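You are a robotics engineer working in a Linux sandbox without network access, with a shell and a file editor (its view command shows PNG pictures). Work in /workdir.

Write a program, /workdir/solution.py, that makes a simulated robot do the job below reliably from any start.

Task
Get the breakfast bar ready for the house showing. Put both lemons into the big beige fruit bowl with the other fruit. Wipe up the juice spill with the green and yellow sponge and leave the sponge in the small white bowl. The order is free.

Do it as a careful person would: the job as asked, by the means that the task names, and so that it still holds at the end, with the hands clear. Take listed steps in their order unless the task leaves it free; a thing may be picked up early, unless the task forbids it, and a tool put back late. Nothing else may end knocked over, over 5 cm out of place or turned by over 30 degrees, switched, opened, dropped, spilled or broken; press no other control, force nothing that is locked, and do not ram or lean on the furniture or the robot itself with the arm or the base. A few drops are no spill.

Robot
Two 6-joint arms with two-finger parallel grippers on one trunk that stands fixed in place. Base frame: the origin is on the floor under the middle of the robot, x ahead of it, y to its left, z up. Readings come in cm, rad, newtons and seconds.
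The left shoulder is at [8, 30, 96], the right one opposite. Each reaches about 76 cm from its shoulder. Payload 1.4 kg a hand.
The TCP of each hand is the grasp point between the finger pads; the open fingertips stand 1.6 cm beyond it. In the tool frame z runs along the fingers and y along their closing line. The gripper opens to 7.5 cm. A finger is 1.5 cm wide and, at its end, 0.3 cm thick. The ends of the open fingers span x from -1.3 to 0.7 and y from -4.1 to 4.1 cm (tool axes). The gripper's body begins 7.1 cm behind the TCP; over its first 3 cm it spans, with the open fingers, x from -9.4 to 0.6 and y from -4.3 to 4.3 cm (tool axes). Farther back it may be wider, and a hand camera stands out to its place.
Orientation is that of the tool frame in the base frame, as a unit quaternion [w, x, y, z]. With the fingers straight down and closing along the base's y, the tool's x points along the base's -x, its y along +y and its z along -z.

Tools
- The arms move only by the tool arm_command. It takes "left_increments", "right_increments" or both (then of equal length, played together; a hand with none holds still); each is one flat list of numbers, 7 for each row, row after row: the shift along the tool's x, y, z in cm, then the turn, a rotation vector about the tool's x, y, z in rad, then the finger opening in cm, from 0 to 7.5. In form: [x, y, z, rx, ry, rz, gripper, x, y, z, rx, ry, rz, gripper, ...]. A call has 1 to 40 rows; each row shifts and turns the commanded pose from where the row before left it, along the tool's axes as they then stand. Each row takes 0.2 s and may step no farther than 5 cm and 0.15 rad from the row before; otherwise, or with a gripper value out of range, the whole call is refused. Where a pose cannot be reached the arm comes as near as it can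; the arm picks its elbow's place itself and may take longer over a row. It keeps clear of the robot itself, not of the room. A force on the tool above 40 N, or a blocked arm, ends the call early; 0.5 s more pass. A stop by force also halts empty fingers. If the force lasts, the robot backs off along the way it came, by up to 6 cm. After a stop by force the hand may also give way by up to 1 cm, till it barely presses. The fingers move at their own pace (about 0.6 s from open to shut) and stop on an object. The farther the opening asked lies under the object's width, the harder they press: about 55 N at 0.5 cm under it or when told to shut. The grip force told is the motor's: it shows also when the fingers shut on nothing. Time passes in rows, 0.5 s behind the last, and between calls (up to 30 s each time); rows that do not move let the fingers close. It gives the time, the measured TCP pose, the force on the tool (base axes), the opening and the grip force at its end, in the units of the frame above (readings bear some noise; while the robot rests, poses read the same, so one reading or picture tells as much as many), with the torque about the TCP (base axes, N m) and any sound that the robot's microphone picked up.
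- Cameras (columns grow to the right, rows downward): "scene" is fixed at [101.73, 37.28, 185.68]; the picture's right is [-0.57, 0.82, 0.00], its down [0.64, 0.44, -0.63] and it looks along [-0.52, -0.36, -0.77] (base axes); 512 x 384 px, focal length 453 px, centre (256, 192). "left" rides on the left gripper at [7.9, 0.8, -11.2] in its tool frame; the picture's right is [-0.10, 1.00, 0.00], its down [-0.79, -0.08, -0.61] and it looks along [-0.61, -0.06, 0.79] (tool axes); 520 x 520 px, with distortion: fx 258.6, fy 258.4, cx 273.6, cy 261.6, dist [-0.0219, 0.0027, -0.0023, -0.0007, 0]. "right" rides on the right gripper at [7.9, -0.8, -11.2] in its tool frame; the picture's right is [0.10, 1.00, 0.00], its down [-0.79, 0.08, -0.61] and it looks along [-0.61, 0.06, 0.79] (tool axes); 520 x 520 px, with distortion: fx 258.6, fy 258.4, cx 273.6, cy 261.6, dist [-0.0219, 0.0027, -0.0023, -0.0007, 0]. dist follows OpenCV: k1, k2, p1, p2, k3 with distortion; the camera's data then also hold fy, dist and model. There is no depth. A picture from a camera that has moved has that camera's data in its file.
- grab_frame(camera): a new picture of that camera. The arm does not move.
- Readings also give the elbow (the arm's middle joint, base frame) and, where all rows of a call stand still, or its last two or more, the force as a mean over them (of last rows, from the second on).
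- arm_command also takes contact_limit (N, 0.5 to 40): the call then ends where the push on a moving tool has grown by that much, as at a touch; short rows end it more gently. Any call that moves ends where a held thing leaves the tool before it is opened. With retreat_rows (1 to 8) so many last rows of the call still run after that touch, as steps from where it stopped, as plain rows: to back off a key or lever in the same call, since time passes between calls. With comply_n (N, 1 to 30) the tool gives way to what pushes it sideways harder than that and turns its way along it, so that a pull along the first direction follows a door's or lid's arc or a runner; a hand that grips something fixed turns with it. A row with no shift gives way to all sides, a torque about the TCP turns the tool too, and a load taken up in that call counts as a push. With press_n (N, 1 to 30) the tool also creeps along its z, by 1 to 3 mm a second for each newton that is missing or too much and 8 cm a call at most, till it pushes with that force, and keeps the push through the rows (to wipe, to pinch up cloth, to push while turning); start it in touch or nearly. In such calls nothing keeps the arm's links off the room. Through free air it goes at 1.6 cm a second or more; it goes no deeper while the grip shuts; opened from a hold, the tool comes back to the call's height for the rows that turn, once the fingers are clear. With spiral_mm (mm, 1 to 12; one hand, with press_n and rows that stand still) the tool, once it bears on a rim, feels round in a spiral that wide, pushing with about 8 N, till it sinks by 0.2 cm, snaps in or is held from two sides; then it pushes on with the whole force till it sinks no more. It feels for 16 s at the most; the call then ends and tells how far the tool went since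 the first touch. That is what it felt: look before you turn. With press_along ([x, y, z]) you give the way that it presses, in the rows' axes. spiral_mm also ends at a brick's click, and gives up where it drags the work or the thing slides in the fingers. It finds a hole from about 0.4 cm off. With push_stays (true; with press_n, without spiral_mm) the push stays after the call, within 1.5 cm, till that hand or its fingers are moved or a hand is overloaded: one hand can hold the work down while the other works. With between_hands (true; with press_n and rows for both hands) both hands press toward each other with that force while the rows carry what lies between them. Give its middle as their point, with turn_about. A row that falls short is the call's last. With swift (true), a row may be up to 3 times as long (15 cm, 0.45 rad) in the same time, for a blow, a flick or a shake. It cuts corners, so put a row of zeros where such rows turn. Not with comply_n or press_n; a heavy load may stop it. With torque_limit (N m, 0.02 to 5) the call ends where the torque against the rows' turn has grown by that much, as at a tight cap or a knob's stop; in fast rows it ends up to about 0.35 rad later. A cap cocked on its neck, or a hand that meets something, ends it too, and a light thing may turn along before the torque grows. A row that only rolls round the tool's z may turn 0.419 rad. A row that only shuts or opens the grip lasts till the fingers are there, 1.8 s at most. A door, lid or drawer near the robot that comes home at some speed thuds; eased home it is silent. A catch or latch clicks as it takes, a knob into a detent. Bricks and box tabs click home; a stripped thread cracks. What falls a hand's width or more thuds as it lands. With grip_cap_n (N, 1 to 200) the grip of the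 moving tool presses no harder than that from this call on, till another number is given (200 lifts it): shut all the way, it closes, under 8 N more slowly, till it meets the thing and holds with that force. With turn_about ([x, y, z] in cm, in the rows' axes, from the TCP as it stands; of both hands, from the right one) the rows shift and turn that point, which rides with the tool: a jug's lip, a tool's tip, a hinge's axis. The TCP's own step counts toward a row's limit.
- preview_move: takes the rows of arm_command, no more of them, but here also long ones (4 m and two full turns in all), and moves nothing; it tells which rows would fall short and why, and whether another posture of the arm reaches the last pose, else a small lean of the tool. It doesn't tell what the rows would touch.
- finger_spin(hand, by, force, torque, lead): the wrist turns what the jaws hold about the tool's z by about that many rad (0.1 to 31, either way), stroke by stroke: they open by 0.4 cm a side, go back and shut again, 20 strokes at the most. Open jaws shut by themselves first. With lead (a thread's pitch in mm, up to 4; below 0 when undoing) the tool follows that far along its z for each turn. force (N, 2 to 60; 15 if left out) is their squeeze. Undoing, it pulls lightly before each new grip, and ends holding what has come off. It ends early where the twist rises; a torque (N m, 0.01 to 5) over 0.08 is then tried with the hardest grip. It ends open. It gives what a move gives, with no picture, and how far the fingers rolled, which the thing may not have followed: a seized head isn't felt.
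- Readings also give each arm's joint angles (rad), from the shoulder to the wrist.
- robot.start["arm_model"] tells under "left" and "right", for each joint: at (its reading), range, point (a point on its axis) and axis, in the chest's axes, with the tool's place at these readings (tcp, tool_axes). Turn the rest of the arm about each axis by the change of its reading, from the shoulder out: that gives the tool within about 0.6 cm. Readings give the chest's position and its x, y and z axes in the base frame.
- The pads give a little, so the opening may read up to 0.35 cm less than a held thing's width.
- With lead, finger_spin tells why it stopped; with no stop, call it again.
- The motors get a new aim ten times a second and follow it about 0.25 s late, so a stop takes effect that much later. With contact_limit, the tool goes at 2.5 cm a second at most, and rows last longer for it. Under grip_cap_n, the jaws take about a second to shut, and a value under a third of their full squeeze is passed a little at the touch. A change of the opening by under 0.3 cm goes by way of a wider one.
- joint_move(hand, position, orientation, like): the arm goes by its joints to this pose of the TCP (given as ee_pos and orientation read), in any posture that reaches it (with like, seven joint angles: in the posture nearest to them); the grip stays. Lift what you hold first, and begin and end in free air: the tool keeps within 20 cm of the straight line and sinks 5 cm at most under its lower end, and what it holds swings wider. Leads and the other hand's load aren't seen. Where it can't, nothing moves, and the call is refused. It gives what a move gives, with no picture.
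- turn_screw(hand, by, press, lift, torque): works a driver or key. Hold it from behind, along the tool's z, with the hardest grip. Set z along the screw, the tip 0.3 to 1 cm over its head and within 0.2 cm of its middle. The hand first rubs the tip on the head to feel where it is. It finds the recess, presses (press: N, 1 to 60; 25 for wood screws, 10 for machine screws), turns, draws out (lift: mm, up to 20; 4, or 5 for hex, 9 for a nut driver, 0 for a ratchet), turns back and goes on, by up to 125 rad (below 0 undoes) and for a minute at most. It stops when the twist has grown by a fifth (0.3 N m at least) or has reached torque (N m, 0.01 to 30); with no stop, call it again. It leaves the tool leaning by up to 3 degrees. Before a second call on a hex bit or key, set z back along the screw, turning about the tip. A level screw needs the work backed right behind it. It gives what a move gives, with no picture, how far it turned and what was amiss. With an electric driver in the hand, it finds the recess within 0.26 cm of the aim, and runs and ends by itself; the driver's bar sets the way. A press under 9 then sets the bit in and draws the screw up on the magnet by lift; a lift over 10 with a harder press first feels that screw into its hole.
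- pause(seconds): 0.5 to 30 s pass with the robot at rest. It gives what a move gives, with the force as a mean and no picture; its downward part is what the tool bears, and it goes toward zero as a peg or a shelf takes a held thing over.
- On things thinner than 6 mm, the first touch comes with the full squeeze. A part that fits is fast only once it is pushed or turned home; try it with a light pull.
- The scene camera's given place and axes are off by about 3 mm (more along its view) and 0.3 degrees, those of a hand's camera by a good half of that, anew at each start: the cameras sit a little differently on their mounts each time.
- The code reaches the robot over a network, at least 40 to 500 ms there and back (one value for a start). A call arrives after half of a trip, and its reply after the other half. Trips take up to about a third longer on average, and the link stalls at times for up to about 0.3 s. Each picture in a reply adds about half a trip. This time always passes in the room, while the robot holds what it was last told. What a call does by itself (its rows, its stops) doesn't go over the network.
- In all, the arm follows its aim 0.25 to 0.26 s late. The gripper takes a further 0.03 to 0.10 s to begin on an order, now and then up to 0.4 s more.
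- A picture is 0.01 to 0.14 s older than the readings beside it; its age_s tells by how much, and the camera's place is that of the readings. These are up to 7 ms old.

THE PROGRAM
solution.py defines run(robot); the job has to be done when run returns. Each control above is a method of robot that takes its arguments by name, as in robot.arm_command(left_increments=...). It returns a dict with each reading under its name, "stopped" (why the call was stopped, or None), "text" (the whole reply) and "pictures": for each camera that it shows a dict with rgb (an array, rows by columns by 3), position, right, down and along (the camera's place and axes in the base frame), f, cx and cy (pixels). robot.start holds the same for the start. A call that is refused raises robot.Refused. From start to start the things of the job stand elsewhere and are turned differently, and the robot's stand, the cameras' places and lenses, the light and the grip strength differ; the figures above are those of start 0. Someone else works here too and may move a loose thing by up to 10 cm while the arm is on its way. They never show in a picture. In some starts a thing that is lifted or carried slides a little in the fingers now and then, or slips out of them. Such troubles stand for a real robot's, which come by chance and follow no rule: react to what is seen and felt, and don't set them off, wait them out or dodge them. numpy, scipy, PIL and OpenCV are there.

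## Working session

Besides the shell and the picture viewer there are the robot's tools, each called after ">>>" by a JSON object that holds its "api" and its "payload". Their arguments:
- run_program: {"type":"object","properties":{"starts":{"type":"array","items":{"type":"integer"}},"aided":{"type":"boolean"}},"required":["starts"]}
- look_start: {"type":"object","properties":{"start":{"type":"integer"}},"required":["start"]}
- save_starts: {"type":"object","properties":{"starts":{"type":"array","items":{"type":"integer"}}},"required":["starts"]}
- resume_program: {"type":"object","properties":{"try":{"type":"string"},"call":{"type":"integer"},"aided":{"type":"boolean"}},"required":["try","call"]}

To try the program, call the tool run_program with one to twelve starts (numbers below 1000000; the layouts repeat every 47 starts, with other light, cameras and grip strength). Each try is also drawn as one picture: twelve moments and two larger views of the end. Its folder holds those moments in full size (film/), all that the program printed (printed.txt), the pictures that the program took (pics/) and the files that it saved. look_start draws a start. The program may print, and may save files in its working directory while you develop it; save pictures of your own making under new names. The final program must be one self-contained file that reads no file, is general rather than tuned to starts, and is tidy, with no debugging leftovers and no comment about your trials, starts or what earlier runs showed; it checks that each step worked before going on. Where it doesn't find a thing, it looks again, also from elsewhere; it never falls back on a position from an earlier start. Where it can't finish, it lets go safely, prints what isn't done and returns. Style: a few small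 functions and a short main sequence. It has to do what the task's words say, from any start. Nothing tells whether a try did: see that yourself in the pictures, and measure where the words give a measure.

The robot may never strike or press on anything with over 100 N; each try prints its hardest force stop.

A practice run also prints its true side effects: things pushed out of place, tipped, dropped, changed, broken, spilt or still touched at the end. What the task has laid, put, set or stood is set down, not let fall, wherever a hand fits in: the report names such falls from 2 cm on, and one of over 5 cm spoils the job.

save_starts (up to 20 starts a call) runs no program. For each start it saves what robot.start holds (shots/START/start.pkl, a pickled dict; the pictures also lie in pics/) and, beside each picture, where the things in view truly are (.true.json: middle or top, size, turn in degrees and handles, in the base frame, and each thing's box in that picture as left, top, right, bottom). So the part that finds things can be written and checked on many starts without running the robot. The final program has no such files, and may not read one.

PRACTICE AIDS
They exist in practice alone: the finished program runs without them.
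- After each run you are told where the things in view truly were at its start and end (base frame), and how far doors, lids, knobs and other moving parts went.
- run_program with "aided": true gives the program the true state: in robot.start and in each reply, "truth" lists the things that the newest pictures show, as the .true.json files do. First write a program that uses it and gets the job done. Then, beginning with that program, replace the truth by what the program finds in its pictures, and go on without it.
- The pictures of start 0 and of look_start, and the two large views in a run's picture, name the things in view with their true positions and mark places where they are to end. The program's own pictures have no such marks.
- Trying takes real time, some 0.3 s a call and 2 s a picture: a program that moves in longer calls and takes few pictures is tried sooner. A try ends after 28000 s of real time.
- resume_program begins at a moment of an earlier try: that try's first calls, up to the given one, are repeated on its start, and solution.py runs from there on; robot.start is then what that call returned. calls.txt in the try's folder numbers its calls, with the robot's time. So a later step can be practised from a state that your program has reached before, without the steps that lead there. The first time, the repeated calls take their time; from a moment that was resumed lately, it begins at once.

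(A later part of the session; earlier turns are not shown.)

```bash
cd /workdir && cat dev/a_core.py
```

```text
"""Put both lemons into the fruit bowl, wipe up the juice, leave the sponge in the small bowl.

Lengths are in cm and angles in rad. A pose is a 4 x 4 matrix, a ball is (x, y, z, radius).
Each arm learns its own joint errors by matching the granite's grain between its hand camera
and the scene camera. Every move is checked against a model of what stands on the bar.
"""
import cv2
import numpy as np
from scipy import ndimage
from scipy.linalg import block_diag
from scipy.optimize import least_squares
from scipy.spatial.distance import cdist
from scipy.spatial.transform import Rotation

norm = np.linalg.norm

# The bar's height and the shapes of the things; a dish is its wall as (radius, height).
TOP = 92.5
WALLS = {
    "fruit bowl": np.array([(0, 1.1), (5.4, 1.2), (10.5, 4), (13, 6.5), (15.4, 10), (17, 13.3), (18.2, 15.7)]),
    "small bowl": np.array([(0, 0.5), (3, 0.6), (4.9, 1.7), (6.4, 4), (7.35, 6.7)]),
    "plate": np.array([(0, 0.3), (5, 0.4), (9.9, 1.9)]),
}
FRUIT_RADIUS = 3.65
LEMON_RADIUS = 2.9
SPONGE_HALF = np.array([4.5, 3.0, 1.5])

# The arm: base, shoulder, elbow, wrist pitch, wrist yaw and roll.
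UPPER_ARM, FOREARM, ELBOW_BEND, WRIST = 26.41, 25.23, 0.239, 7.37
WRIST_TO_TCP = np.array([4.41, 0, 16.64])
JOINT_MIN = np.array([-2.0, -1.4, 0.45, -1.5, -1.4, -2.0])
JOINT_MAX = np.array([2.0, 2.0, 2.9, 1.52, 1.4, 2.0])
JOINT_PLAY = np.array([0.003, 0.002, 0.002, 0.004, 0.005, 0.005])
CAMERA = np.array([7.9, 0, -11.2])
FINGERS_DOWN = np.diag([-1.0, 1, -1])
OPEN = 7.5
UP = np.array([0, 0, 1.0])
RING = np.array([(np.cos(a), np.sin(a), 0) for a in np.arange(48) * np.pi / 24])


class Trouble(Exception):
    """A step that did not work."""


# ---------------------------------------------------------------- geometry

def pose(position, axes=np.eye(3)):
    position = np.asarray(position, float)
    result = np.zeros(np.broadcast_shapes(position.shape[:-1], axes.shape[:-2]) + (4, 4))
    result[..., :3, :3], result[..., :3, 3], result[..., 3, 3] = axes, position, 1
    return result


def turn(order, angles):
    return Rotation.from_euler(order, angles).as_matrix()


def placed(poses, points):
    """Points or balls given in a pose's own frame, in the outer frame."""
    moved = points[:, :3] @ poses[..., :3, :3].swapaxes(-1, -2) + poses[..., None, :3, 3]
    return np.concatenate([moved, np.broadcast_to(points[:, 3:], moved.shape[:-2] + points[:, 3:].shape)], -1)


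def grid(*axes):
    return np.stack(np.meshgrid(*axes, indexing="ij"), -1).reshape(-1, len(axes)).astype(float)


def span(half, step):
    return np.arange(-int(half / step), int(half / step) + 1) * step


def unit(vectors):
    return vectors / (norm(vectors, axis=-1, keepdims=True) + 1e-9)


def wall_distance(wall, offsets):
    """Distance to a dish's wall from points given relative to the middle of its foot."""
    point, corners = np.hypot(offsets[..., 0], offsets[..., 1]) + 1j * offsets[..., 2], wall @ [1, 1j]
    return np.min([abs(point - a - (b - a) * ((point - a) / (b - a)).real.clip(0, 1))
                   for a, b in zip(corners, corners[1:])], 0) - 0.3


LEMON_SKIN = np.vstack([RING[::3, ::-1] * radius + [side * x, 0, 0] for side in (-1, 1) for x, radius in
                        [(0.3, 2.82), (1, 2.7), (1.7, 2.42), (2.4, 1.95), (3, 1.28), (3.4, 0.6), (3.8, 0.25)]])
SPONGE_SKIN = np.vstack([grid([-1, 1], [-1, 1], [-1, 1]) * (SPONGE_HALF - cut) for cut in ([0.5, 0, 0], [0, 0.5, 0])])
LEMON_BALLS = np.array([(0, 0, 0, LEMON_RADIUS), (-1.4, 0, 0, 2.3), (1.4, 0, 0, 2.3)])
SPONGE_BALLS = grid([-3.2, 0, 3.2], [-1.7, 1.7], [0], [1.5])


def hand_balls(opening):
    """The fingers, gripper body, wrist and hand camera in the tool frame."""
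    finger = np.array([(0.3, 0.2, 1.2, 0.4), (-0.9, 0.2, 1.2, 0.4), (0, 0.45, -0.5, 0.6), (-1.3, 0.3, -0.5, 0.5),
                       (-0.2, 0.7, -2.2, 0.8), (-2, 0.5, -2.2, 0.6), (-0.4, 0.95, -4, 1), (-2.7, 0.6, -4, 0.8),
                       (-0.5, 1.2, -6, 1.2), (-3.5, 0.9, -6, 1.1), (-7, 0.8, -7, 1.2)]) + [0, opening / 2, 0, 0]
    body = grid([-1.1, -4.4, -7.8], [-2.8, 0, 2.8], [-8.6], [1.9])
    wrist = [(-4.4, 0, -12.5, 3.3), (-4.4, 0, -17, 3.5), (-4.4, 0, -23, 4.5)]
    camera = [(1, 0, -11.5, 1.1), (3, 0, -11.5, 1.1), (5, 0, -11.7, 1.1), (8.5, 0, -12, 2.4)]
    return np.vstack([finger, finger * [1, -1, 1, 1], body, wrist, camera])


def links(q):
    """Shoulder, elbow and both wrist joints, relative to the arm's base."""
    reach, height, points = 2.0, 0.0 * q[..., 0], []
    for length, angle in ((0, 0), (UPPER_ARM, q[..., 1]), (FOREARM, q[..., 1:3].sum(-1) - ELBOW_BEND),
                          (WRIST, q[..., 1:4].sum(-1))):
        reach, height = reach + length * np.sin(angle), height + length * np.cos(angle)
        points.append(np.stack([reach * np.cos(q[..., 0]), reach * np.sin(q[..., 0]), height], -1))
    return points


def forward(q):
    """Tool poses relative to the arm's base for joint angles."""
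    flat = q.reshape(-1, 6)
    axes = turn("Z", flat[:, :1]) @ turn("YXZ", np.c_[flat[:, 1:4].sum(1) - np.pi, flat[:, 4:]]) @ FINGERS_DOWN
    return pose(links(flat)[-1] + axes @ WRIST_TO_TCP, axes).reshape(q.shape[:-1] + (4, 4))


def inverse(poses):
    """Joint angles for tool poses; the elbow comes out straight where a pose is too far."""
    x, y, z = np.moveaxis(poses[..., :3, 3] - poses[..., :3, :3] @ WRIST_TO_TCP, -1, 0)
    base = np.arctan2(y, x)
    level = (poses[..., 0, :3] + 1j * poses[..., 1, :3]) * np.exp(-1j * base)[..., None]
    pitch = np.pi - np.arctan2(level[..., 2].real, -poses[..., 2, 2])
    wrist = z + 1j * (np.hypot(x, y) - 2) - WRIST * np.exp(1j * pitch)
    elbow = np.arccos(np.clip((abs(wrist) ** 2 - UPPER_ARM ** 2 - FOREARM ** 2) / (2 * UPPER_ARM * FOREARM), -1, 1))
    shoulder = np.angle(wrist / (UPPER_ARM + FOREARM * np.exp(1j * elbow)))
    return np.stack([base, shoulder, elbow + ELBOW_BEND, pitch - shoulder - elbow - ELBOW_BEND,
                     np.arcsin(level[..., 2].imag.clip(-1, 1)), np.arctan2(-level[..., 0].imag, level[..., 1].imag)], -1)


# ---------------------------------------------------------------- what stands on the bar

class Bar:
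    """The places of the things as last seen."""

    def __init__(self):
        self.dishes = {}
        self.lemons = []
        self.sponge = None
        self.fruit = np.zeros((0, 4))
        self.arms = []
        self.unexplored = True

    def balls(self):
        return np.vstack([self.fruit] + [placed(lemon, LEMON_BALLS) for lemon in self.lemons]
                         + ([] if self.sponge is None else [placed(self.sponge, SPONGE_BALLS)]))

    def clearance(self, balls, counter=True):
        """The least gap between each set of balls and the things."""
        points, things = balls[..., :3].reshape(-1, 3), self.balls()
        gaps = [points[:, 2] - TOP - 7 * self.unexplored + (0 if counter else 99)]
        gaps += [wall_distance(WALLS[name], points - foot) for name, foot in self.dishes.items()]
        if len(things):
            gaps.append((cdist(points, things[:, :3]) - things[:, 3]).min(1))
        return (np.min(gaps, 0).reshape(balls.shape[:-1]) - balls[..., 3]).min(-1)

    def inside(self, name, points):
        offsets, wall = points - self.dishes[name], WALLS[name]
        return norm(offsets[..., :2], axis=-1) < np.interp(offsets[..., 2], wall[1:, 1], wall[1:, 0])

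    def hides(self, eye, points):
        """Whether a dish's wall lies between the eye and each point."""
        hidden = np.zeros(points.shape[:-1], bool)
        for name in self.dishes:
            within = self.inside(name, points)
            hidden |= within & (points[..., 2] < TOP + 0.2)
            for height in WALLS[name][2:, 1]:
                part = ((TOP + height - points[..., 2:]) / np.maximum(eye[..., 2:] - points[..., 2:], 0.1)).clip(0, 1)
                hidden |= self.inside(name, points + part * (eye - points)) != within
        return hidden


# ---------------------------------------------------------------- pictures

class View:
    """A picture with its camera, its colour masks and its edges."""

    def __init__(self, picture):
        self.lens = np.array([[picture["f"], 0, picture["cx"]], [0, picture.get("fy", picture["f"]), picture["cy"]], [0, 0, 1]])
        axes = np.array([picture["right"], picture["down"], picture["along"]]).T
        self.pose = pose(picture["position"], Rotation.from_matrix(axes).as_matrix())
        self.rgb = cv2.undistort(picture["rgb"], self.lens, np.array(picture.get("dist", [0.0] * 5)))
        self.free = np.pad(np.ones(np.subtract(self.rgb.shape[:2], 4), np.uint8), 2)
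        _, tint, light = cv2.split(cv2.cvtColor(self.rgb, cv2.COLOR_RGB2HSV))
        grey = self.rgb[(tint <= max(70, np.percentile(tint, 60))) & (light >= np.median(light))]
        even = cv2.GaussianBlur((self.rgb / np.median(grey, 0)).astype(np.float32), (0, 0), 0.7)
        self.masks = colour_masks(even)
        slope = (cv2.Sobel(even, -1, 1, 0) + 1j * cv2.Sobel(even, -1, 0, 1)) / 8
        self.edges = (ndimage.gaussian_filter((slope ** 2).sum(-1), 1)
                      / (ndimage.gaussian_filter((abs(slope) ** 2).sum(-1), 1) + 0.002))

    @property
    def eye(self):
        return self.pose[:3, 3]

    def project(self, points):
        seen = (points - self.eye) @ (self.pose[:3, :3] @ self.lens.T)
        return seen[..., :2] / np.maximum(seen[..., 2:], 1e-3)

    def on_plane(self, pixels, height=TOP):
        rays = np.insert(pixels, 2, 1, -1) @ (self.pose[:3, :3] @ np.linalg.inv(self.lens)).T
        return self.eye + rays * (height - self.eye[2]) / np.minimum(rays[..., 2:], -1e-3)

    def at(self, image, points):
        """An image's values where the points appear; zero outside the picture."""
        pixels = np.rint(self.project(points)).astype(int)
        within = ((pixels >= 0) & (pixels < image.shape[1::-1])).all(-1)
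        return image[pixels[..., 1] * within, pixels[..., 0] * within] * within

    def sees(self, bar, points):
        return (self.at(self.free, points) > 0) & ~bar.hides(self.eye, points)

    def blank_out(self, balls):
        depths = (balls[:, :3] - self.eye) @ self.pose[:3, 2]
        for pixel, radius, depth in zip(self.project(balls[:, :3]), balls[:, 3], depths):
            if depth > radius + 3.5:
                cv2.circle(self.free, pixel.astype(int).tolist(), int(self.lens[0, 0] * radius / depth) + 4, 0, -1)

    def edge_fit(self, curves):
        """For each point of closed curves, how well an edge runs along it (-1 to 1)."""
        pixels = self.project(curves) @ [1, 1j]
        heading = np.angle(np.roll(pixels, 1, -1) - np.roll(pixels, -1, -1))
        return -(self.at(self.edges, curves) * np.exp(-2j * heading)).real


def colour_masks(even):
    """Masks of the things in a picture that is balanced on the grey of the room."""
    hue, tint, light = cv2.split(cv2.cvtColor(even, cv2.COLOR_RGB2HSV))
    green = ndimage.binary_opening((hue > 100) & (hue < 175) & (tint > 0.25) & (light > 0.15), iterations=2)
    sponge = ndimage.binary_propagation(green, mask=(hue > 42) & (hue < 175) & (tint > 0.25) & (light > 0.12))
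    white = (ndimage.morphological_gradient(light, 5) < 0.12) & (tint < 0.2) & (light > 0.65)
    return {"green": green, "sponge": ndimage.binary_fill_holes(sponge),
            "lemon": ndimage.binary_fill_holes((hue > 41) & (hue < 65) & (tint > 0.4) & (light > 0.2) & ~sponge),
            "fruit": ndimage.binary_fill_holes(tint > 0.36),
            "juice": (hue > 15) & (hue < 38) & (tint > 0.28) & (light > 0.3),
            "glare": (light > 1.2) & (tint < 0.2),
            "fruit bowl": (hue < 40) & (tint > 0.06) & (light > 0.6), "small bowl": white, "plate": white}


def grain(rgb, size):
    grey = np.log(cv2.cvtColor(rgb, cv2.COLOR_RGB2GRAY).astype(np.float32) + 20)
    return (cv2.GaussianBlur(grey, (0, 0), size) - cv2.GaussianBlur(grey, (0, 0), 4 * size)).clip(-0.15, 0.15)


def match_grain(bar, view, scene, search, half=26):
    """Points of the counter as the scene camera has them, and their pixels in a hand's picture."""
    ground = view.on_plane(np.indices(view.free.shape, float)[::-1].transpose(1, 2, 0))
    expected = grain(cv2.remap(scene.rgb, scene.project(ground).astype(np.float32), None, cv2.INTER_CUBIC), 2)
    actual = np.pad(grain(view.rgb, 2), search)
    near = (norm(ground - view.eye, axis=-1) < 3.5 * (view.eye[2] - TOP)) & (view.free > 0)
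    pairs, spots = [], grid(*(range(half, size - half, 20) for size in near.shape)).astype(int)
    points = ground[tuple(spots.T)]
    for v, u in spots[view.sees(bar, points) & scene.sees(bar, points)]:
        patch = expected[v - half:v + half + 1, u - half:u + half + 1]
        if near[v, u] and patch.std() > 0.01:
            window = actual[v - half:v + half + 2 * search + 1, u - half:u + half + 2 * search + 1]
            _, score, _, best = cv2.minMaxLoc(cv2.matchTemplate(window, patch, cv2.TM_CCOEFF_NORMED))
            if score > 0.55 and 0 < min(best) and max(best) < 2 * search:
                pairs.append([(u, v), (u + best[0] - search, v + best[1] - search)])
    if len(pairs) < 25:
        return None
    pairs = np.array(pairs, float)
    pairs = pairs[cv2.findHomography(pairs[:, 0], pairs[:, 1], cv2.RANSAC, 2.5)[1].ravel() > 0]
    return (view.on_plane(pairs[:, 0]), pairs[:, 1]) if len(pairs) >= 25 else None


def scene_view(robot, bar):
    view = View(robot.grab_frame(camera="scene")["pictures"]["scene"])
    for arm in bar.arms:
        view.blank_out(arm.all_balls())
    return view


# ---------------------------------------------------------------- arms

class Arm:
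    """One arm: its calibrated kinematics, its moves and its camera."""

    def __init__(self, robot, bar, name):
        self.robot, self.bar, self.name = robot, bar, name
        self.side = 1 if name == "left" else -1
        self.base = np.add(robot.start["chest position"], [6, 30 * self.side, 0])
        self.scene = View(robot.start["pictures"]["scene"])
        self.errors = np.zeros(18)  # joint offsets, base shift, camera shift on its mount, present joint play
        self.doubt = np.diag([0.015, 0.015, 0.015, 0.07, 0.03, 0.07, 2.5, 2.5, 0.7, 0.12, 0.12, 0.2]) ** 2
        self.grip = OPEN
        self.load = np.zeros((0, 4))
        self.read(robot.start)

    def read(self, reply):
        j = reply[self.name + "_joint angles"]
        self.q = np.array([-self.side * j[0], j[1], j[3], j[4], self.side * (j[5] - np.pi / 2), self.side * j[6]])
        self.opening = reply[self.name + "_opening"]

    def tool(self, q=None):
        return pose(self.base + self.errors[6:9]) @ forward((self.q if q is None else q) + self.errors[:6] + self.errors[12:])

    def solve(self, poses, spare=1.0):
        """Joint angles for tool poses, and whether each is reached with something to spare."""
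        q = inverse(pose(-self.base - self.errors[6:9]) @ poses) - self.errors[:6] - self.errors[12:]
        return q, self.allowed(q, poses, spare)
< truncated lines 303-309 >
...((q > JOINT_MIN + margin) & (q < JOINT_MAX - margin)).all(-1) & (off_upper_arm > 9)

    def balls(self):
        return np.vstack([hand_balls(self.opening), self.load])

    def all_balls(self):
        joints = np.array(links(self.q + self.errors[:6])) + self.base + self.errors[6:9]
        limbs = np.linspace(joints[:-1], joints[1:], 8).reshape(-1, 3)
        return np.vstack([placed(self.tool(), self.balls()), np.insert(limbs, 3, 4.5, 1)])

    def send(self, rows, **options):
        reply = self.robot.arm_command(**{self.name + "_increments": np.ravel(rows).tolist()}, **options)
        self.read(reply)
        if reply["stopped"] or "out of reach" in reply["text"]:
            raise Trouble(reply["stopped"] or "a pose was out of reach")

    def follow(self, path, step=3.0, **options):
        """Go through joint angles, with rows of at most so many cm."""
        rows = []
        for start, goal in zip([self.q, *path], path):
            fine = forward(np.linspace(start, goal, 9))
            fine = np.linalg.inv(fine[:-1]) @ fine[1:]
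            count = 8 * max(norm(fine[:, :3, 3], axis=1).max() / step, Rotation.from_matrix(fine[:, :3, :3]).magnitude().max() / 0.135)
            poses = forward(np.linspace(start, goal, int(count) + 2))
            rows += [[*move[:3, 3], *Rotation.from_matrix(move[:3, :3]).as_rotvec(), self.grip]
                     for move in np.linalg.inv(poses[:-1]) @ poses[1:]]
        for first in range(0, len(rows), 40):
            self.send(rows[first:first + 40], **options)

    def reach(self, goal, tries=3, step=1.0):
        """Go straight to a near pose, and aim again while the soft joints stay short of it."""
        q = self.solve(goal)[0].clip(JOINT_MIN, JOINT_MAX)
        for attempt in range(tries):
            self.follow([self.q + (q - self.q) * (0.8 if attempt else 1)], step)
            miss = norm((goal - self.tool())[:3, 3])
            if miss < 0.2 or (attempt and miss > 1.2):
                break
        return miss

    def travel(self, goal):
        """Go to a pose by the shortest of many trial paths that keeps clear of everything."""
        random = np.random.default_rng(0)
        ends = np.array([self.q, self.solve(goal)[0]])
        detours = (random.normal([0, -0.2, -0.1, 0, 0, 0], [0.15, 0.25, 0.3, 0.25, 0.1, 0.1], (150, 2, 6))
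                   * np.linspace(0, 1.5, 150)[:, None, None])
        vias = (ends + random.uniform(0, 0.4, (150, 2, 1)) * (ends[::-1] - ends) + detours).clip(JOINT_MIN + 0.06, JOINT_MAX - 0.06)
        corners = np.insert(vias, [0, 2], ends, 1)
        paths = np.linspace(corners[:, :-1], corners[:, 1:], 14, axis=2).reshape(150, -1, 6)
        poses = self.tool(paths)
        balls = placed(poses, self.balls())
        gaps = self.bar.clearance(balls)
        steps = norm(np.diff(balls[..., :3], axis=1), axis=-1).max(-1)
        costs = (steps * (1 + (3.5 - gaps[:, 1:]).clip(0) ** 2 + 100 * ~self.allowed(paths, poses)[:, 1:])).sum(1)
        clear = gaps.min(1) > min(gaps[0, 0], gaps[0, -1], 1.5) - 0.3
        self.follow(corners[cheapest(costs, clear, "there is no clear way for the arm")[0], 1:])
        self.errors[12:] = 0

    def set_grip(self, opening, **options):
        self.grip = opening
        self.send([[0, 0, 0, 0, 0, 0, opening]] * 2, **options)

    def look(self):
        """A hand picture whose camera pose, like the arm's model, is corrected by the counter's grain."""
        view = View(self.robot.grab_frame(camera=self.name)["pictures"][self.name])
        mount = np.linalg.inv(pose(self.base) @ forward(self.q)) @ view.pose
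        prior, spread = self.errors * (np.arange(18) < 12), block_diag(self.doubt, np.diag(JOINT_PLAY) ** 2)
        weights = np.linalg.inv(np.linalg.cholesky(spread))

        def misfit(errors, points, pixels):
            self.errors = errors.copy()
            view.pose = self.tool() @ pose(errors[9:12]) @ mount
            return np.r_[weights @ (errors - prior), 0.25 * (view.project(points) - pixels).ravel()]

        view.pose = self.tool() @ pose(prior[9:12]) @ mount
        view.blank_out(placed(self.tool(), hand_balls(self.opening)))
        for search in (52, 10) if self.doubt[5, 5] > 0.02 ** 2 else (14, 6):
            match = match_grain(self.bar, view, self.scene, search) if view.eye[2] > TOP + 12 else None
            if match:
                fit = least_squares(misfit, self.errors, args=match, x_scale="jac")
                misfit(fit.x, *match)
                self.doubt = np.linalg.inv(fit.jac.T @ fit.jac)[:12, :12]
                note("calib", len(match[0]), 4 * fit.fun[18:].std(), norm(fit.fun[:18]))
        return view

    def attitudes(self, point, step):
        """Tool axes to try at a point: leaning outward, leaning aside and rolled."""
        x, y, _ = point - self.base
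        return turn("Z", np.arctan2(y, x)) @ turn("YXZ", grid(-np.arange(0, 1.4, step / 2), span(0.75, step), span(2, step))) @ FINGERS_DOWN

    def look_at(self, point, radius, count=2):
        """Pictures from above of what lies within a radius of a point, each from another side."""
        offsets = CAMERA + unit(grid([0] if len(self.load) else [-0.1, -0.35], span(0.4, 0.2), [1])) * [[[20]], [[27]], [[35]]]
        poses = (pose(point, self.attitudes(point, 0.28))[:, None] @ pose(-offsets.reshape(-1, 3))).reshape(-1, 4, 4)
        q, reached = self.solve(poses)
        q, poses, ring = q[reached], poses[reached], point + radius * RING[::6] + 0.1 * UP
        eyes = placed(poses, CAMERA[None])
        sights, rays = unit(eyes[:, 0] - point), (ring - eyes) @ poses[:, :3, :3] @ turn("Y", -0.66)
        framed = (abs(rays[..., :2] / rays[..., 2:] - [0.52, 0]) < [0.42, 0.85]).all(-1)
        costs = 1.5 * (self.bar.hides(eyes, ring + 0 * eyes) | ~framed).mean(1) - sights[:, 2]
        views = []
        for _ in range(count):
            order = cheapest(costs + 0.05 * norm(q - self.q, axis=1), True, "there is no place to look from")[:1500]
            gaps = self.bar.clearance(placed(poses[order], self.balls()))
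            chosen = order[gaps.clip(max=4).argmax()]
            self.travel(poses[chosen])
            views.append(self.look())
            views[-1].blank_out(placed(self.tool(), self.load))
            costs += 1.5 * (0.6 - norm(sights - sights[chosen], axis=1)).clip(0)
        return views


def cheapest(costs, possible, trouble):
    """The indices of the possible choices, cheapest first."""
    order = np.argsort(costs)
    order = order[np.broadcast_to(possible, order.shape)[order]]
    if not len(order):
        raise Trouble(trouble)
    return order


# ---------------------------------------------------------------- finding things

def on_counter(scene, points):
    """Whether points lie over the speckled counter top."""
    speckled = ndimage.binary_opening(ndimage.median_filter(abs(grain(scene.rgb, 1))[::2, ::2], 11) > 0.025, iterations=6)
    labels, _ = ndimage.label(speckled)
    pixels = np.argwhere(labels == np.bincount(labels[speckled]).argmax())[:, ::-1] * 2
    top = cv2.fillConvexPoly(np.zeros_like(scene.free), cv2.convexHull(pixels.astype(np.int32)), 1)
    return scene.at(top, points * [1, 1, 0] + TOP * UP) > 0


def bar_grid(height, step):
    return grid(np.arange(20, 95, step), span(85, step), [TOP + height])


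def share(bar, views, mask, points):
    """Of the views that see each point, the share that shows it in a thing's colour."""
    hits = np.array([view.at(view.masks[mask], points) for view in views])
    result, some = np.zeros(points.shape[:-1]), hits.any(0)
    seen = np.array([view.sees(bar, points[some]) & ~view.at(view.masks["glare"] & ~view.masks[mask], points[some]) for view in views])
    result[some] = (hits[:, some] & seen).sum(0) / np.maximum(seen.sum(0), 1)
    return result


def find_dish(bar, views, name):
    """Note where a dish's rim shows as a round edge about the dish's colour."""
    radius, height = WALLS[name][-1]
    middles = bar_grid(height, 1.0)
    for _ in range(2):
        inner = middles[:, None] + 0.8 * radius * RING[::4]
        colour = sum(view.at(view.masks[name], inner).sum(1) for view in views) / (1 + sum(view.at(view.free, inner).sum(1) for view in views))
        middles, colour = middles[colour > 0.3], colour[colour > 0.3]
        rims = middles[:, None] + radius * RING
        seen = [view.at(view.free, rims) for view in views]
        scores = sum((view.edge_fit(rims) * free).sum(1) for view, free in zip(views, seen)) / (10 + np.sum(seen, (0, 2))) + 0.3 * colour.clip(0, 1)
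        if not len(scores):
            return False
        found = middles[scores.argmax()] - height * UP
        middles = (middles[np.argsort(scores)[-40:], None] + grid(span(0.6, 0.2), span(0.6, 0.2), [0])).reshape(-1, 3)
    note("dish", name, found, scores.max())
    if scores.max() > 0.5:
        bar.dishes[name] = found
    return scores.max() > 0.5


def find_balls(bar, views, mask, middles, radius):
    """Middles of round things, picked from candidates by their colour and their outline in all views."""
    middles = middles[share(bar, views, mask, middles) > 0.6]
    votes, counts = np.zeros(len(middles)), 6
    for view in views:
        sight = unit(middles - view.eye)[:, None]
        across = unit(np.cross(sight, view.pose[:3, 0]))
        ring = radius * (RING[::2, :1] * across + RING[::2, 1:2] * np.cross(sight, across))
        outline, inner = middles[:, None] + ring, middles[:, None] + 0.8 * ring
        seen = view.sees(bar, outline)
        votes = votes + (seen * (view.edge_fit(outline) - 1.5 * ~view.at(view.masks[mask], inner))).sum(1)
        counts = counts + seen.sum(1)
    scores, found = votes / counts, []
    while len(scores) and scores.max() > 0.12:
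        found.append(middles[scores.argmax()])
        note("ball", mask, found[-1], scores.max())
        scores[norm(middles - found[-1], axis=1) < 1.7 * radius] = 0
    return np.reshape(found, (-1, 3))


def fit_outline(bar, views, mask, skin, guesses, play, others=()):
    """The pose, near one of the guesses, at which a convex shape fills a mask's outline in all views.

    play is how freely it may shift and turn about its own axes. None if nothing fits.
    """
    middle, outlines = guesses[0][:3, 3], []
    for view in views:
        rim = view.masks[mask] & ~ndimage.binary_erosion(view.masks[mask]) & (view.free > 0)
        pixels = np.argwhere(rim)[::2, ::-1].astype(float)
        rays = unit(np.insert(pixels, 2, 1, 1) @ (view.pose[:3, :3] @ np.linalg.inv(view.lens)).T)
        misses = np.array([norm(np.cross(point - view.eye, rays), axis=1) for point in [middle, *others]])
        points = view.eye + rays * norm(middle - view.eye)
        keep = (misses[0] < norm(skin, axis=1).max() + 1.5) & (misses.argmin(0) == 0) & ~bar.hides(view.eye, points + 0.15 * (points - middle) * [1, 1, 0])
        outlines.append((view, pixels[keep] @ RING[:, :2].T, (middle - view.eye) @ view.pose[:3, 2] / view.lens[0, 0]))
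    if sum(len(extents) for _, extents, _ in outlines) < 20:
        return None

    def moved(x, guess):
        return guess @ pose(x[:3] * play[:3], Rotation.from_rotvec(x[3:] * play[3:]).as_matrix())

    def misfit(x, guess):
        shape = placed(moved(x, guess), skin)
        return np.concatenate([0.3 * x] + [scale * (0.5 + (extents - (view.project(shape) @ RING[:, :2].T).max(0)).max(1))
                                           for view, extents, scale in outlines])

    fits = [(least_squares(misfit, np.zeros(6), args=(guess,), loss="soft_l1", f_scale=0.1, max_nfev=30), guess) for guess in guesses]
    fit, guess = min(fits, key=lambda pair: pair[0].cost)
    note("fit", mask, moved(fit.x, guess)[:3, 3], moved(fit.x, guess)[:3, 0], len(fit.fun), np.percentile(abs(fit.fun), [50, 70, 90]), fit.x)
    return moved(fit.x, guess) if np.percentile(abs(fit.fun), 70) < 0.35 else None


def find_lemons(bar, views):
    """Note the lemons that lie outside the fruit bowl."""
    middles = find_balls(bar, views, "lemon", np.vstack([bar_grid(height, 0.5) for height in (2.9, 3.6)]), 3.0)[:2]
    fits = [fit_outline(bar, views, "lemon", LEMON_SKIN, pose(middle, turn("Z", [[0], [1], [2]])),
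                        np.array([2, 2, 1, 0.01, 0.3, 2]), np.delete(middles, i, 0)) for i, middle in enumerate(middles)]
    bar.lemons = [pose(middle) if fit is None else fit for middle, fit in zip(middles, fits)]
    return [lemon[:3, 3] for lemon in bar.lemons]


def find_sponge(bar, views):
    """Note the sponge where it lies on the counter."""
    points = bar_grid(2 * SPONGE_HALF[2], 0.4)
    points = points[share(bar, views, "sponge", points) > 0.6]
    if len(points) < 40:
        return []
    points = points[norm(points - np.median(points, 0), axis=1) < 7]
    (x, y), (length, width), angle = cv2.minAreaRect(points[:, :2].astype(np.float32))
    guess = pose([x, y, TOP + SPONGE_HALF[2]], turn("Z", np.radians(angle + 90 * (width > length))))
    fit = fit_outline(bar, views, "sponge", SPONGE_SKIN, [guess], np.array([2, 2, 0.1, 0.01, 0.01, 1]))
    bar.sponge = guess if fit is None else fit
    return [bar.sponge[:3, 3]]


def rest_heights(bar, points, radius, fruit):
    """The height at which a ball let down at each point first touches the fruit bowl or the fruit."""
    wall = WALLS["fruit bowl"]
    radii, heights = np.arange(0, wall[-1, 0], 0.1), np.arange(25, 0, -0.05)
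    touching = wall_distance(wall, grid(radii, [0], heights)).reshape(len(radii), -1) < radius
    rest = TOP + np.interp(norm(points[:, :2] - bar.dishes["fruit bowl"][:2], axis=1), radii, heights[touching.argmax(1)])
    for ball in fruit:
        room = (ball[3] + radius) ** 2 - norm(points[:, :2] - ball[:2], axis=1) ** 2
        rest = np.maximum(rest, np.where(room > 0, ball[2] + np.sqrt(room.clip(0)), 0))
    return np.c_[points[:, :2], rest]


def find_fruit(bar, views):
    """Note the fruit in the fruit bowl; give the number of lemons among it."""
    spots = bar.dishes["fruit bowl"] + grid(span(14, 0.4), span(14, 0.4), [0])
    spots = spots[norm(spots - bar.dishes["fruit bowl"], axis=1) < 14]
    layers = (rest_heights(bar, spots, LEMON_RADIUS, []) + np.arange(0, 12, 0.5)[:, None, None] * UP).reshape(-1, 3)
    lemons = find_balls(bar, views, "lemon", layers[layers[:, 2] < TOP + 18], 3.0)[:2]
    layers = (rest_heights(bar, spots, FRUIT_RADIUS, []) + span(0.7, 0.7)[:, None, None] * UP).reshape(-1, 3)
    others = find_balls(bar, views, "fruit", layers[cdist(layers, lemons).min(1, initial=99) > 5.5], FRUIT_RADIUS)
    bar.fruit = np.vstack([np.insert(others, 3, FRUIT_RADIUS, 1), np.insert(lemons, 3, 3.3, 1)])
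    return len(lemons)


def find_spill(bar, views):
    """Points of the counter that are wet with juice."""
    points = bar_grid(0, 0.3)
    wet = (share(bar, views, "juice", points) > 0.55) & on_counter(bar.arms[0].scene, points)
    wet = ndimage.binary_opening(wet.reshape(len(np.unique(points[:, 0])), -1), np.ones((2, 2))).ravel()
    return points[wet]
```

```bash
cd /workdir && cat dev/b_task.py dev/z_debug.py; ls runs runs/005_start5 runs/005_start5/pics
```

```text
# ---------------------------------------------------------------- taking and setting down

def ways(poses, distances):
    """Poses at distances back from each pose, half upward and half back along the fingers."""
    back = unit(UP - poses[..., :3, 2])
    return pose(back[..., None, :] * np.reshape(distances, (-1, 1))) @ poses[..., None, :, :]


def crowding(gaps, wanted=1.5):
    return (wanted - gaps).clip(0) ** 2


def rise(arm):
    """Bring a hand that hangs beside the counter straight up above it."""
    x, y, z = arm.tool()[:3, 3]
    if z < TOP + 8:
        q, reached = arm.solve(pose([x, y, TOP + 11], turn("ZY", grid([arm.q[0]], -np.arange(0.1, 1, 0.1))) @ FINGERS_DOWN))
        arm.follow([q[reached.argmax()]])


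def nearest_arm(bar, point):
    return min(bar.arms, key=lambda arm: norm(point - arm.base))


def take(arm, name, thing, grasp, skin, play, squeeze, others=()):
    """Come up to a thing, aim again by the hand camera, grip and lift. Gives its pose in the tool frame."""
    arm.travel(ways(grasp, [7])[0])
    for distance in (4, 0):
        seen = fit_outline(arm.bar, [arm.look()], name, skin, [thing], play, others)
        if seen is None or norm((seen - thing)[:3, 3]) > 1.5:
            raise Trouble(f"the {name} is no longer where it was")
        thing, grasp = seen, pose((seen - thing)[:3, 3]) @ grasp
        arm.reach(ways(grasp, [distance])[0])
    hold = np.linalg.inv(arm.tool()) @ thing
    hold[1, 3] = 0
    arm.look()
    arm.set_grip(squeeze, grip_cap_n=30)
    arm.look()
    arm.reach(ways(grasp, [7])[0], tries=1)
    return hold


def lemon_grasp(arm, lemon):
    """The grasp across a lemon's waist that has the most room."""
    poses = pose(lemon[:3, 3], arm.attitudes(lemon[:3, 3], 0.1)) @ pose([0.3, 0, 0])
    closing = poses[:, :3, 1]
    costs = 12 * (closing @ lemon[:3, 0]) ** 2 + 6 * closing[:, 2] ** 2 + 2 * (poses[:, 2, 2] + 0.85) ** 2
    q, reached = arm.solve(ways(poses, [0, 7]))
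    costs += 0.1 * q[:, 0, 5] ** 2
    order = cheapest(costs, reached.all(1) & (costs < 5), "a lemon lies out of reach")[:2500]
    gaps = arm.bar.clearance(placed(ways(poses[order], [0, 3.5, 7]), hand_balls(OPEN))).min(1)
    i = cheapest(costs[order] + 2 * crowding(gaps, 1), gaps > -0.2, "there is no room to grip a lemon")[0]
    note("grasp", costs[order[i]], "gap", gaps[i], "skew", closing[order[i]] @ lemon[:3, 0], "y", closing[order[i]], "z", poses[order[i], :3, 2])
    return poses[order[i]]


def lemon_release(arm, hold):
    """The tool pose that lays the held lemon into a hollow between the fruit."""
    bar, steps = arm.bar, span(14.5, 0.25)
    rests = rest_heights(bar, bar.dishes["fruit bowl"] + grid(steps, steps, [0]), LEMON_RADIUS, bar.fruit)
    heights = rests[:, 2].reshape(len(steps), -1)
    hollows = rests[(heights == ndimage.minimum_filter(heights, 9)).ravel() & (rests[:, 2] < TOP + 14.5)]
    note("hollows", (hollows - bar.dishes["fruit bowl"]).round(1).tolist())
    shifts = grid(span(0.8, 0.8), span(0.8, 0.8), [0.6, 1.3, 2, 3])
    poses = pose((hollows[:, None] + shifts).reshape(-1, 1, 3), arm.attitudes(bar.dishes["fruit bowl"], 0.25)) @ pose(-hold[:3, 3])
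    costs = np.repeat(np.tile(0.5 * norm(shifts, axis=1) ** 2, len(hollows)), poses.shape[1])
    poses = poses.reshape(-1, 4, 4)
    costs += 4 * poses[:, 2, 1] ** 2 + 2 * (poses[:, 2, :3] @ hold[:3, 0]) ** 2
    reached = arm.solve(ways(poses, [0, 7]))[1].all(1)
    order = cheapest(costs, reached & (abs(poses[:, 2, 1]) < 0.6), "the fruit bowl is out of reach")[:20000]
    gaps = bar.clearance(placed(ways(poses[order], [0, 3.5]), hand_balls(min(OPEN, arm.opening + 1.2)))).min(1)
    lemon_gaps = bar.clearance(placed(ways(poses[order], [0, 2, 4]) @ hold, LEMON_BALLS)).min(1)
    i = cheapest(costs[order] + 2 * crowding(gaps, 1.2) + 5 * crowding(lemon_gaps, 0.3), np.minimum(gaps, lemon_gaps + 0.3) > 0, "there is no room in the fruit bowl")[0]
    note("release", costs[order[i]], "gap", gaps[i], lemon_gaps[i], (poses[order[i]] @ hold)[:3, 3] - bar.dishes["fruit bowl"], "y", poses[order[i], :3, 1], "z", poses[order[i], :3, 2], len(order))
    return poses[order[i]]


def move_lemon(robot, bar):
    bar.lemons.sort(key=lambda lemon: lemon[0, 3])
    lemon = bar.lemons.pop(0)
    arm = nearest_arm(bar, lemon[:3, 3])
    grasp = lemon_grasp(arm, lemon)
    hold = take(arm, "lemon", lemon, grasp, LEMON_SKIN, np.array([0.3, 0.3, 0.3, 0.01, 0.02, 0.02]), 0, [other[:3, 3] for other in bar.lemons])
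    arm.load = placed(hold, LEMON_BALLS)
    note("hold", hold[:3, 3], hold[:3, 0])
    release = lemon_release(arm, hold)
    arm.travel(ways(release, [7])[0])
    seen = fit_outline(bar, [arm.look()], "lemon", LEMON_SKIN, [arm.tool() @ hold], np.array([0.5, 0.5, 0.5, 0.01, 0.1, 0.1]))
    if seen is not None:
        h = np.linalg.inv(arm.tool()) @ seen
        note("hold", h[:3, 3], h[:3, 0])
    arm.reach(ways(release, [2.5])[0])
    arm.reach(release, tries=2, step=0.5)
    arm.look()
    arm.set_grip(min(OPEN, arm.opening + 1.2))
    arm.look()
    arm.load = arm.load[:0]
    arm.reach(ways(release, [7])[0], tries=1)
    arm.set_grip(OPEN)


# ---------------------------------------------------------------- wiping

def sponge_holds():
    """Poses of the sponge in the tool frame, for grips across its width with more and more lean."""
    leans = np.arange(0.1, 1.11, 0.05)
    heights = 0.9 - SPONGE_HALF[2] + 1.6 * np.cos(leans) + 0.7 * np.sin(leans)
    return np.linalg.inv(pose(heights[:, None] * UP, turn("Y", -leans[:, None]) @ FINGERS_DOWN))


def strokes(arm, spill, holds):
    """For each hold, the best zigzag of tool poses over the spill, and its cost."""
    zigzag = np.array([(a, b, 0) for i, b in enumerate(np.linspace(-1, 1, 4)) for a in np.linspace(-1, 1, 3) * (-1) ** i])
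    x, y, _ = spill.mean(0) - arm.base
    paths, costs = [], []
    for heading, inset in grid(span(1.2, 0.1), [0, 0.7, 1.4, 2, 2.6]):
        axes = turn("Z", np.arctan2(y, x) + heading)
        low, high = (spill @ axes).min(0), (spill @ axes).max(0)
        half = np.maximum((high - low) / 2 - [1.4 * inset, inset, 0], [1.5, 0.5, 0])
        paths.append(pose(((low + high) / 2 + zigzag * half) @ axes.T + SPONGE_HALF[2] * UP, axes))
        costs.append(0.4 * inset ** 2 + 0.3 * heading ** 2)
    paths = np.array(paths)
    tools = paths @ np.linalg.inv(holds)[:, None, None]
    checked = np.concatenate([tools, ways(tools[:, :, 0], [6]), ways(tools[:, :, -1], [6])], 2)
    gaps = np.minimum(arm.bar.clearance(placed(checked, hand_balls(5)[:-1]), counter=False).min(-1),
                      arm.bar.clearance(placed(checked, hand_balls(5)[-1:])).min(-1))
    gaps = np.minimum(gaps, arm.bar.clearance(placed(paths, SPONGE_BALLS), counter=False).min(-1))
    costs = np.where(arm.solve(checked)[1].all(-1) & (gaps > -0.3), costs + 2 * crowding(gaps), np.inf)
    note("strokes", costs.min(1), gaps[np.arange(len(holds)), costs.argmin(1)], costs.argmin(1) % 5)
    return tools[np.arange(len(holds)), costs.argmin(1)], costs.min(1)


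def sponge_grasp(arm, sponge, spill):
    """The grasp from which the sponge can also be led flat over the spill."""
    holds = sponge_holds()
    costs = 2 * (holds[:, 2, 2] + 0.85) ** 2 + (strokes(arm, spill, holds)[1] if len(spill) else 0)
    turns = grid([0, np.pi], span(0.2, 0.1), span(0.2, 0.1))
    poses = (sponge @ pose([0, 0, 0], turn("ZXZ", turns))[:, None] @ np.linalg.inv(holds)).reshape(-1, 4, 4)
    costs = (costs + 60 * norm(turns[:, 1:], axis=1, keepdims=True) ** 2).ravel()
    gaps = arm.bar.clearance(placed(ways(poses, [0, 3.5, 7]), hand_balls(OPEN))).min(1)
    possible = arm.solve(ways(poses, [0, 7]))[1].all(1) & (gaps > -0.5) & np.isfinite(costs)
    i = cheapest(costs + 3 * crowding(gaps, 1), possible, "there is no way to grip the sponge")[0]
    note("grasp", costs[i], "gap", gaps[i], turns[i // len(holds)], "z", poses[i, :3, 2])
    return poses[i]


def wipe(arm, hold, spill):
    (path,), (cost,) = strokes(arm, spill, hold[None])
    if np.isinf(cost):
        raise Trouble("the spill cannot be reached with this grip")
    arm.travel(ways(path[0], [6])[0])
    arm.reach(ways(path[0], [2])[0], tries=2)
    arm.reach(path[0], tries=1)
    arm.look()
    for i in range(0, 12, 3):
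        dz = (arm.tool() - path[0])[2, 3]
        arm.follow(arm.solve(pose(dz * UP) @ path[i:i + 3])[0], step=1.2, press_n=4, press_along=(-path[0, 2, :3]).tolist())
        arm.look()
    arm.reach(ways(path[-1], [6])[0], tries=1)


def sponge_release(arm, hold):
    """The tool pose that lays the held sponge low into the small bowl."""
    bar, foot = arm.bar, arm.bar.dishes["small bowl"]
    shifts = grid(span(1, 1), span(1, 1), np.arange(3.2, 6.5, 0.5))
    poses = pose(foot + shifts[:, None], arm.attitudes(foot, 0.2)) @ pose(-hold[:3, 3])
    costs = np.repeat(shifts[:, 2] + 0.4 * norm(shifts[:, :2], axis=1) ** 2, poses.shape[1])
    poses = poses.reshape(-1, 4, 4)
    costs += 3 * (1 - (poses[:, 2, :3] @ hold[:3, 2]) ** 2)
    order = cheapest(costs, arm.solve(ways(poses, [0, 8]))[1].all(1) & (abs(poses[:, 2, 1]) < 0.3), "the small bowl is out of reach")[:10000]
    gaps = bar.clearance(placed(ways(poses[order], [0, 4]), hand_balls(OPEN))).min(1)
    sponge_gaps = bar.clearance(placed(ways(poses[order], [0, 3]) @ hold, SPONGE_BALLS)).min(1)
    i = cheapest(costs[order] + 3 * crowding(gaps, 0.8) + 5 * crowding(sponge_gaps, 0.3), gaps > -0.2, "there is no room in the small bowl")[0]
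    note("release", costs[order[i]], "gap", gaps[i], sponge_gaps[i], (poses[order[i]] @ hold)[:3, 3] - foot, (poses[order[i]] @ hold)[:3, 2])
    return poses[order[i]]


def run(robot):
    bar = Bar()
    left, right = bar.arms = [Arm(robot, bar, name) for name in ("left", "right")]
    find_dish(bar, [left.scene], "fruit bowl")
    for a in bar.arms: rise(a)
    scene = scene_view(robot, bar)
    B = bar.dishes["fruit bowl"]
    rv = right.look_at(B + [-8, -30, 0], 12, 3)
    find_dish(bar, rv + [scene], "small bowl")
    find_sponge(bar, rv + [scene])
    spill = find_spill(bar, rv + [scene]); note('spill', len(spill), spill.mean(0), spill.min(0), spill.max(0))
    lv = left.look_at(B + [-8, 32, 3], 12, 3)
    find_dish(bar, lv + [scene], "plate")
    find_lemons(bar, lv + [scene])
    bar.unexplored = False
    try:
        for k in range(3):
            bv = left.look_at(B + [0, 0, 10], 12, 2) + [scene_view(robot, bar)]
            if k == 0: find_dish(bar, bv, "fruit bowl")
            note("in bowl", find_fruit(bar, bv))
            if k < 2: move_lemon(robot, bar)
    except Trouble as t:
        print("TROUBLE", t)
    sponge, bar.sponge = bar.sponge, None
    arm = right
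    hold = take(arm, "sponge", sponge, sponge_grasp(arm, sponge, spill), SPONGE_SKIN, np.array([0.3, 0.3, 0.05, 0.003, 0.003, 0.02]), 4.5)
    arm.load = placed(hold, SPONGE_BALLS)
    arm.look()
    wipe(arm, hold, spill)
    left_over = find_spill(bar, arm.look_at(spill.mean(0), 5) + [scene_view(robot, bar)])
    note("left over", len(left_over))
    release = sponge_release(arm, hold)
    arm.travel(ways(release, [8])[0])
    arm.reach(ways(release, [3])[0])
    arm.reach(release, tries=2, step=0.5)
    arm.look()
    arm.set_grip(OPEN)
    arm.load = arm.load[:0]
    arm.reach(ways(release, [8])[0], tries=1)
    arm.look()


# ================= debug
import pickle, time, traceback
np.set_printoptions(precision=2, suppress=True, linewidth=200)
def note(*a):
    print('   ', *[np.round(x, 2) if isinstance(x, (float, np.floating, np.ndarray)) else x for x in a])
class Rec:
    def __init__(s, robot):
        s.r = robot; s.start = robot.start; s.Refused = robot.Refused; s.log = [('start', {}, dict(robot.start))]
    def __getattr__(s, n):
        def f(**k):
            r = getattr(s.r, n)(**k); s.log.append((n, k, dict(r))); i = len(s.log) - 1
            if n == 'arm_command':
                h = 'left' if 'left_increments' in k else 'right'
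                print(f"#{i} {h[0]} n={len(k[h+'_increments'])//7} t={r['t']} {r[h+'_ee_pos']} F{r[h+'_ft_force']} o={r[h+'_opening']} g={r[h+'_grasp_force']}", r['stopped'] or '',
                      *[l for l in r['text'].split('\n') if not l.startswith(('left_', 'right_', 't:', 'chest', 'left joints', 'right joints', 'truth', 'stopped'))])
            else:
                print(f'#{i}', n, k)
            return r
        return f
_follow = Arm.follow
def follow(self, path, *a, **k):
    _follow(self, path, *a, **k)
    note('q', self.q, 'true', self.tool()[:3, 3], 'lag', (self.tool() - self.tool(path[-1]))[:3, 3])
Arm.follow = follow
_look = Arm.look
def look(self):
    before = self.tool(); v = _look(self)
    note('jump', (self.tool() - before)[:3, 3], np.degrees(self.errors[:6]).round(1), self.errors[6:12].round(1), np.degrees(self.errors[12:]))
    return v
Arm.look = look
_run = run
def run(robot):
    r = Rec(robot)
    try: _run(r)
    except Exception: print(traceback.format_exc())
    finally:
        if not getattr(robot, 'REPLAY', None) is True: pickle.dump(r.log, open('log.pkl', 'wb'))
        print('\n' * 3 + ' ' * 2500)
runs:
002_start0
003_start1
003_start14
004_start10
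004_start13
004_start2
004_start3
005_start0
005_start5

runs/005_start5:
calls.txt
film
film.png
log.pkl
pics
printed.txt
solution.py

runs/005_start5/pics:
000_left.json
000_left.png
000_right.json
000_right.png
000_scene.json
000_scene.png
001_scene.json
001_scene.png
003_right.json
003_right.png
006_right.json
006_right.png
009_right.json
009_right.png
012_left.json
012_left.png
014_left.json
014_left.png
017_left.json
017_left.png
020_left.json
020_left.png
022_left.json
022_left.png
023_scene.json
023_scene.png
026_left.json
026_left.png
028_left.json
028_left.png
030_left.json
030_left.png
033_left.json
033_left.png
037_left.json
037_left.png
044_left.json
044_left.png
046_left.json
046_left.png
051_left.json
051_left.png
054_left.json
054_left.png
055_scene.json
055_scene.png
058_left.json
058_left.png
062_left.json
062_left.png
065_left.json
065_left.png
067_left.json
067_left.png
071_left.json
071_left.png
074_left.json
074_left.png
076_left.json
076_left.png
081_left.json
081_left.png
084_left.json
084_left.png
085_scene.json
085_scene.png
088_right.json
088_right.png
091_right.json
091_right.png
```

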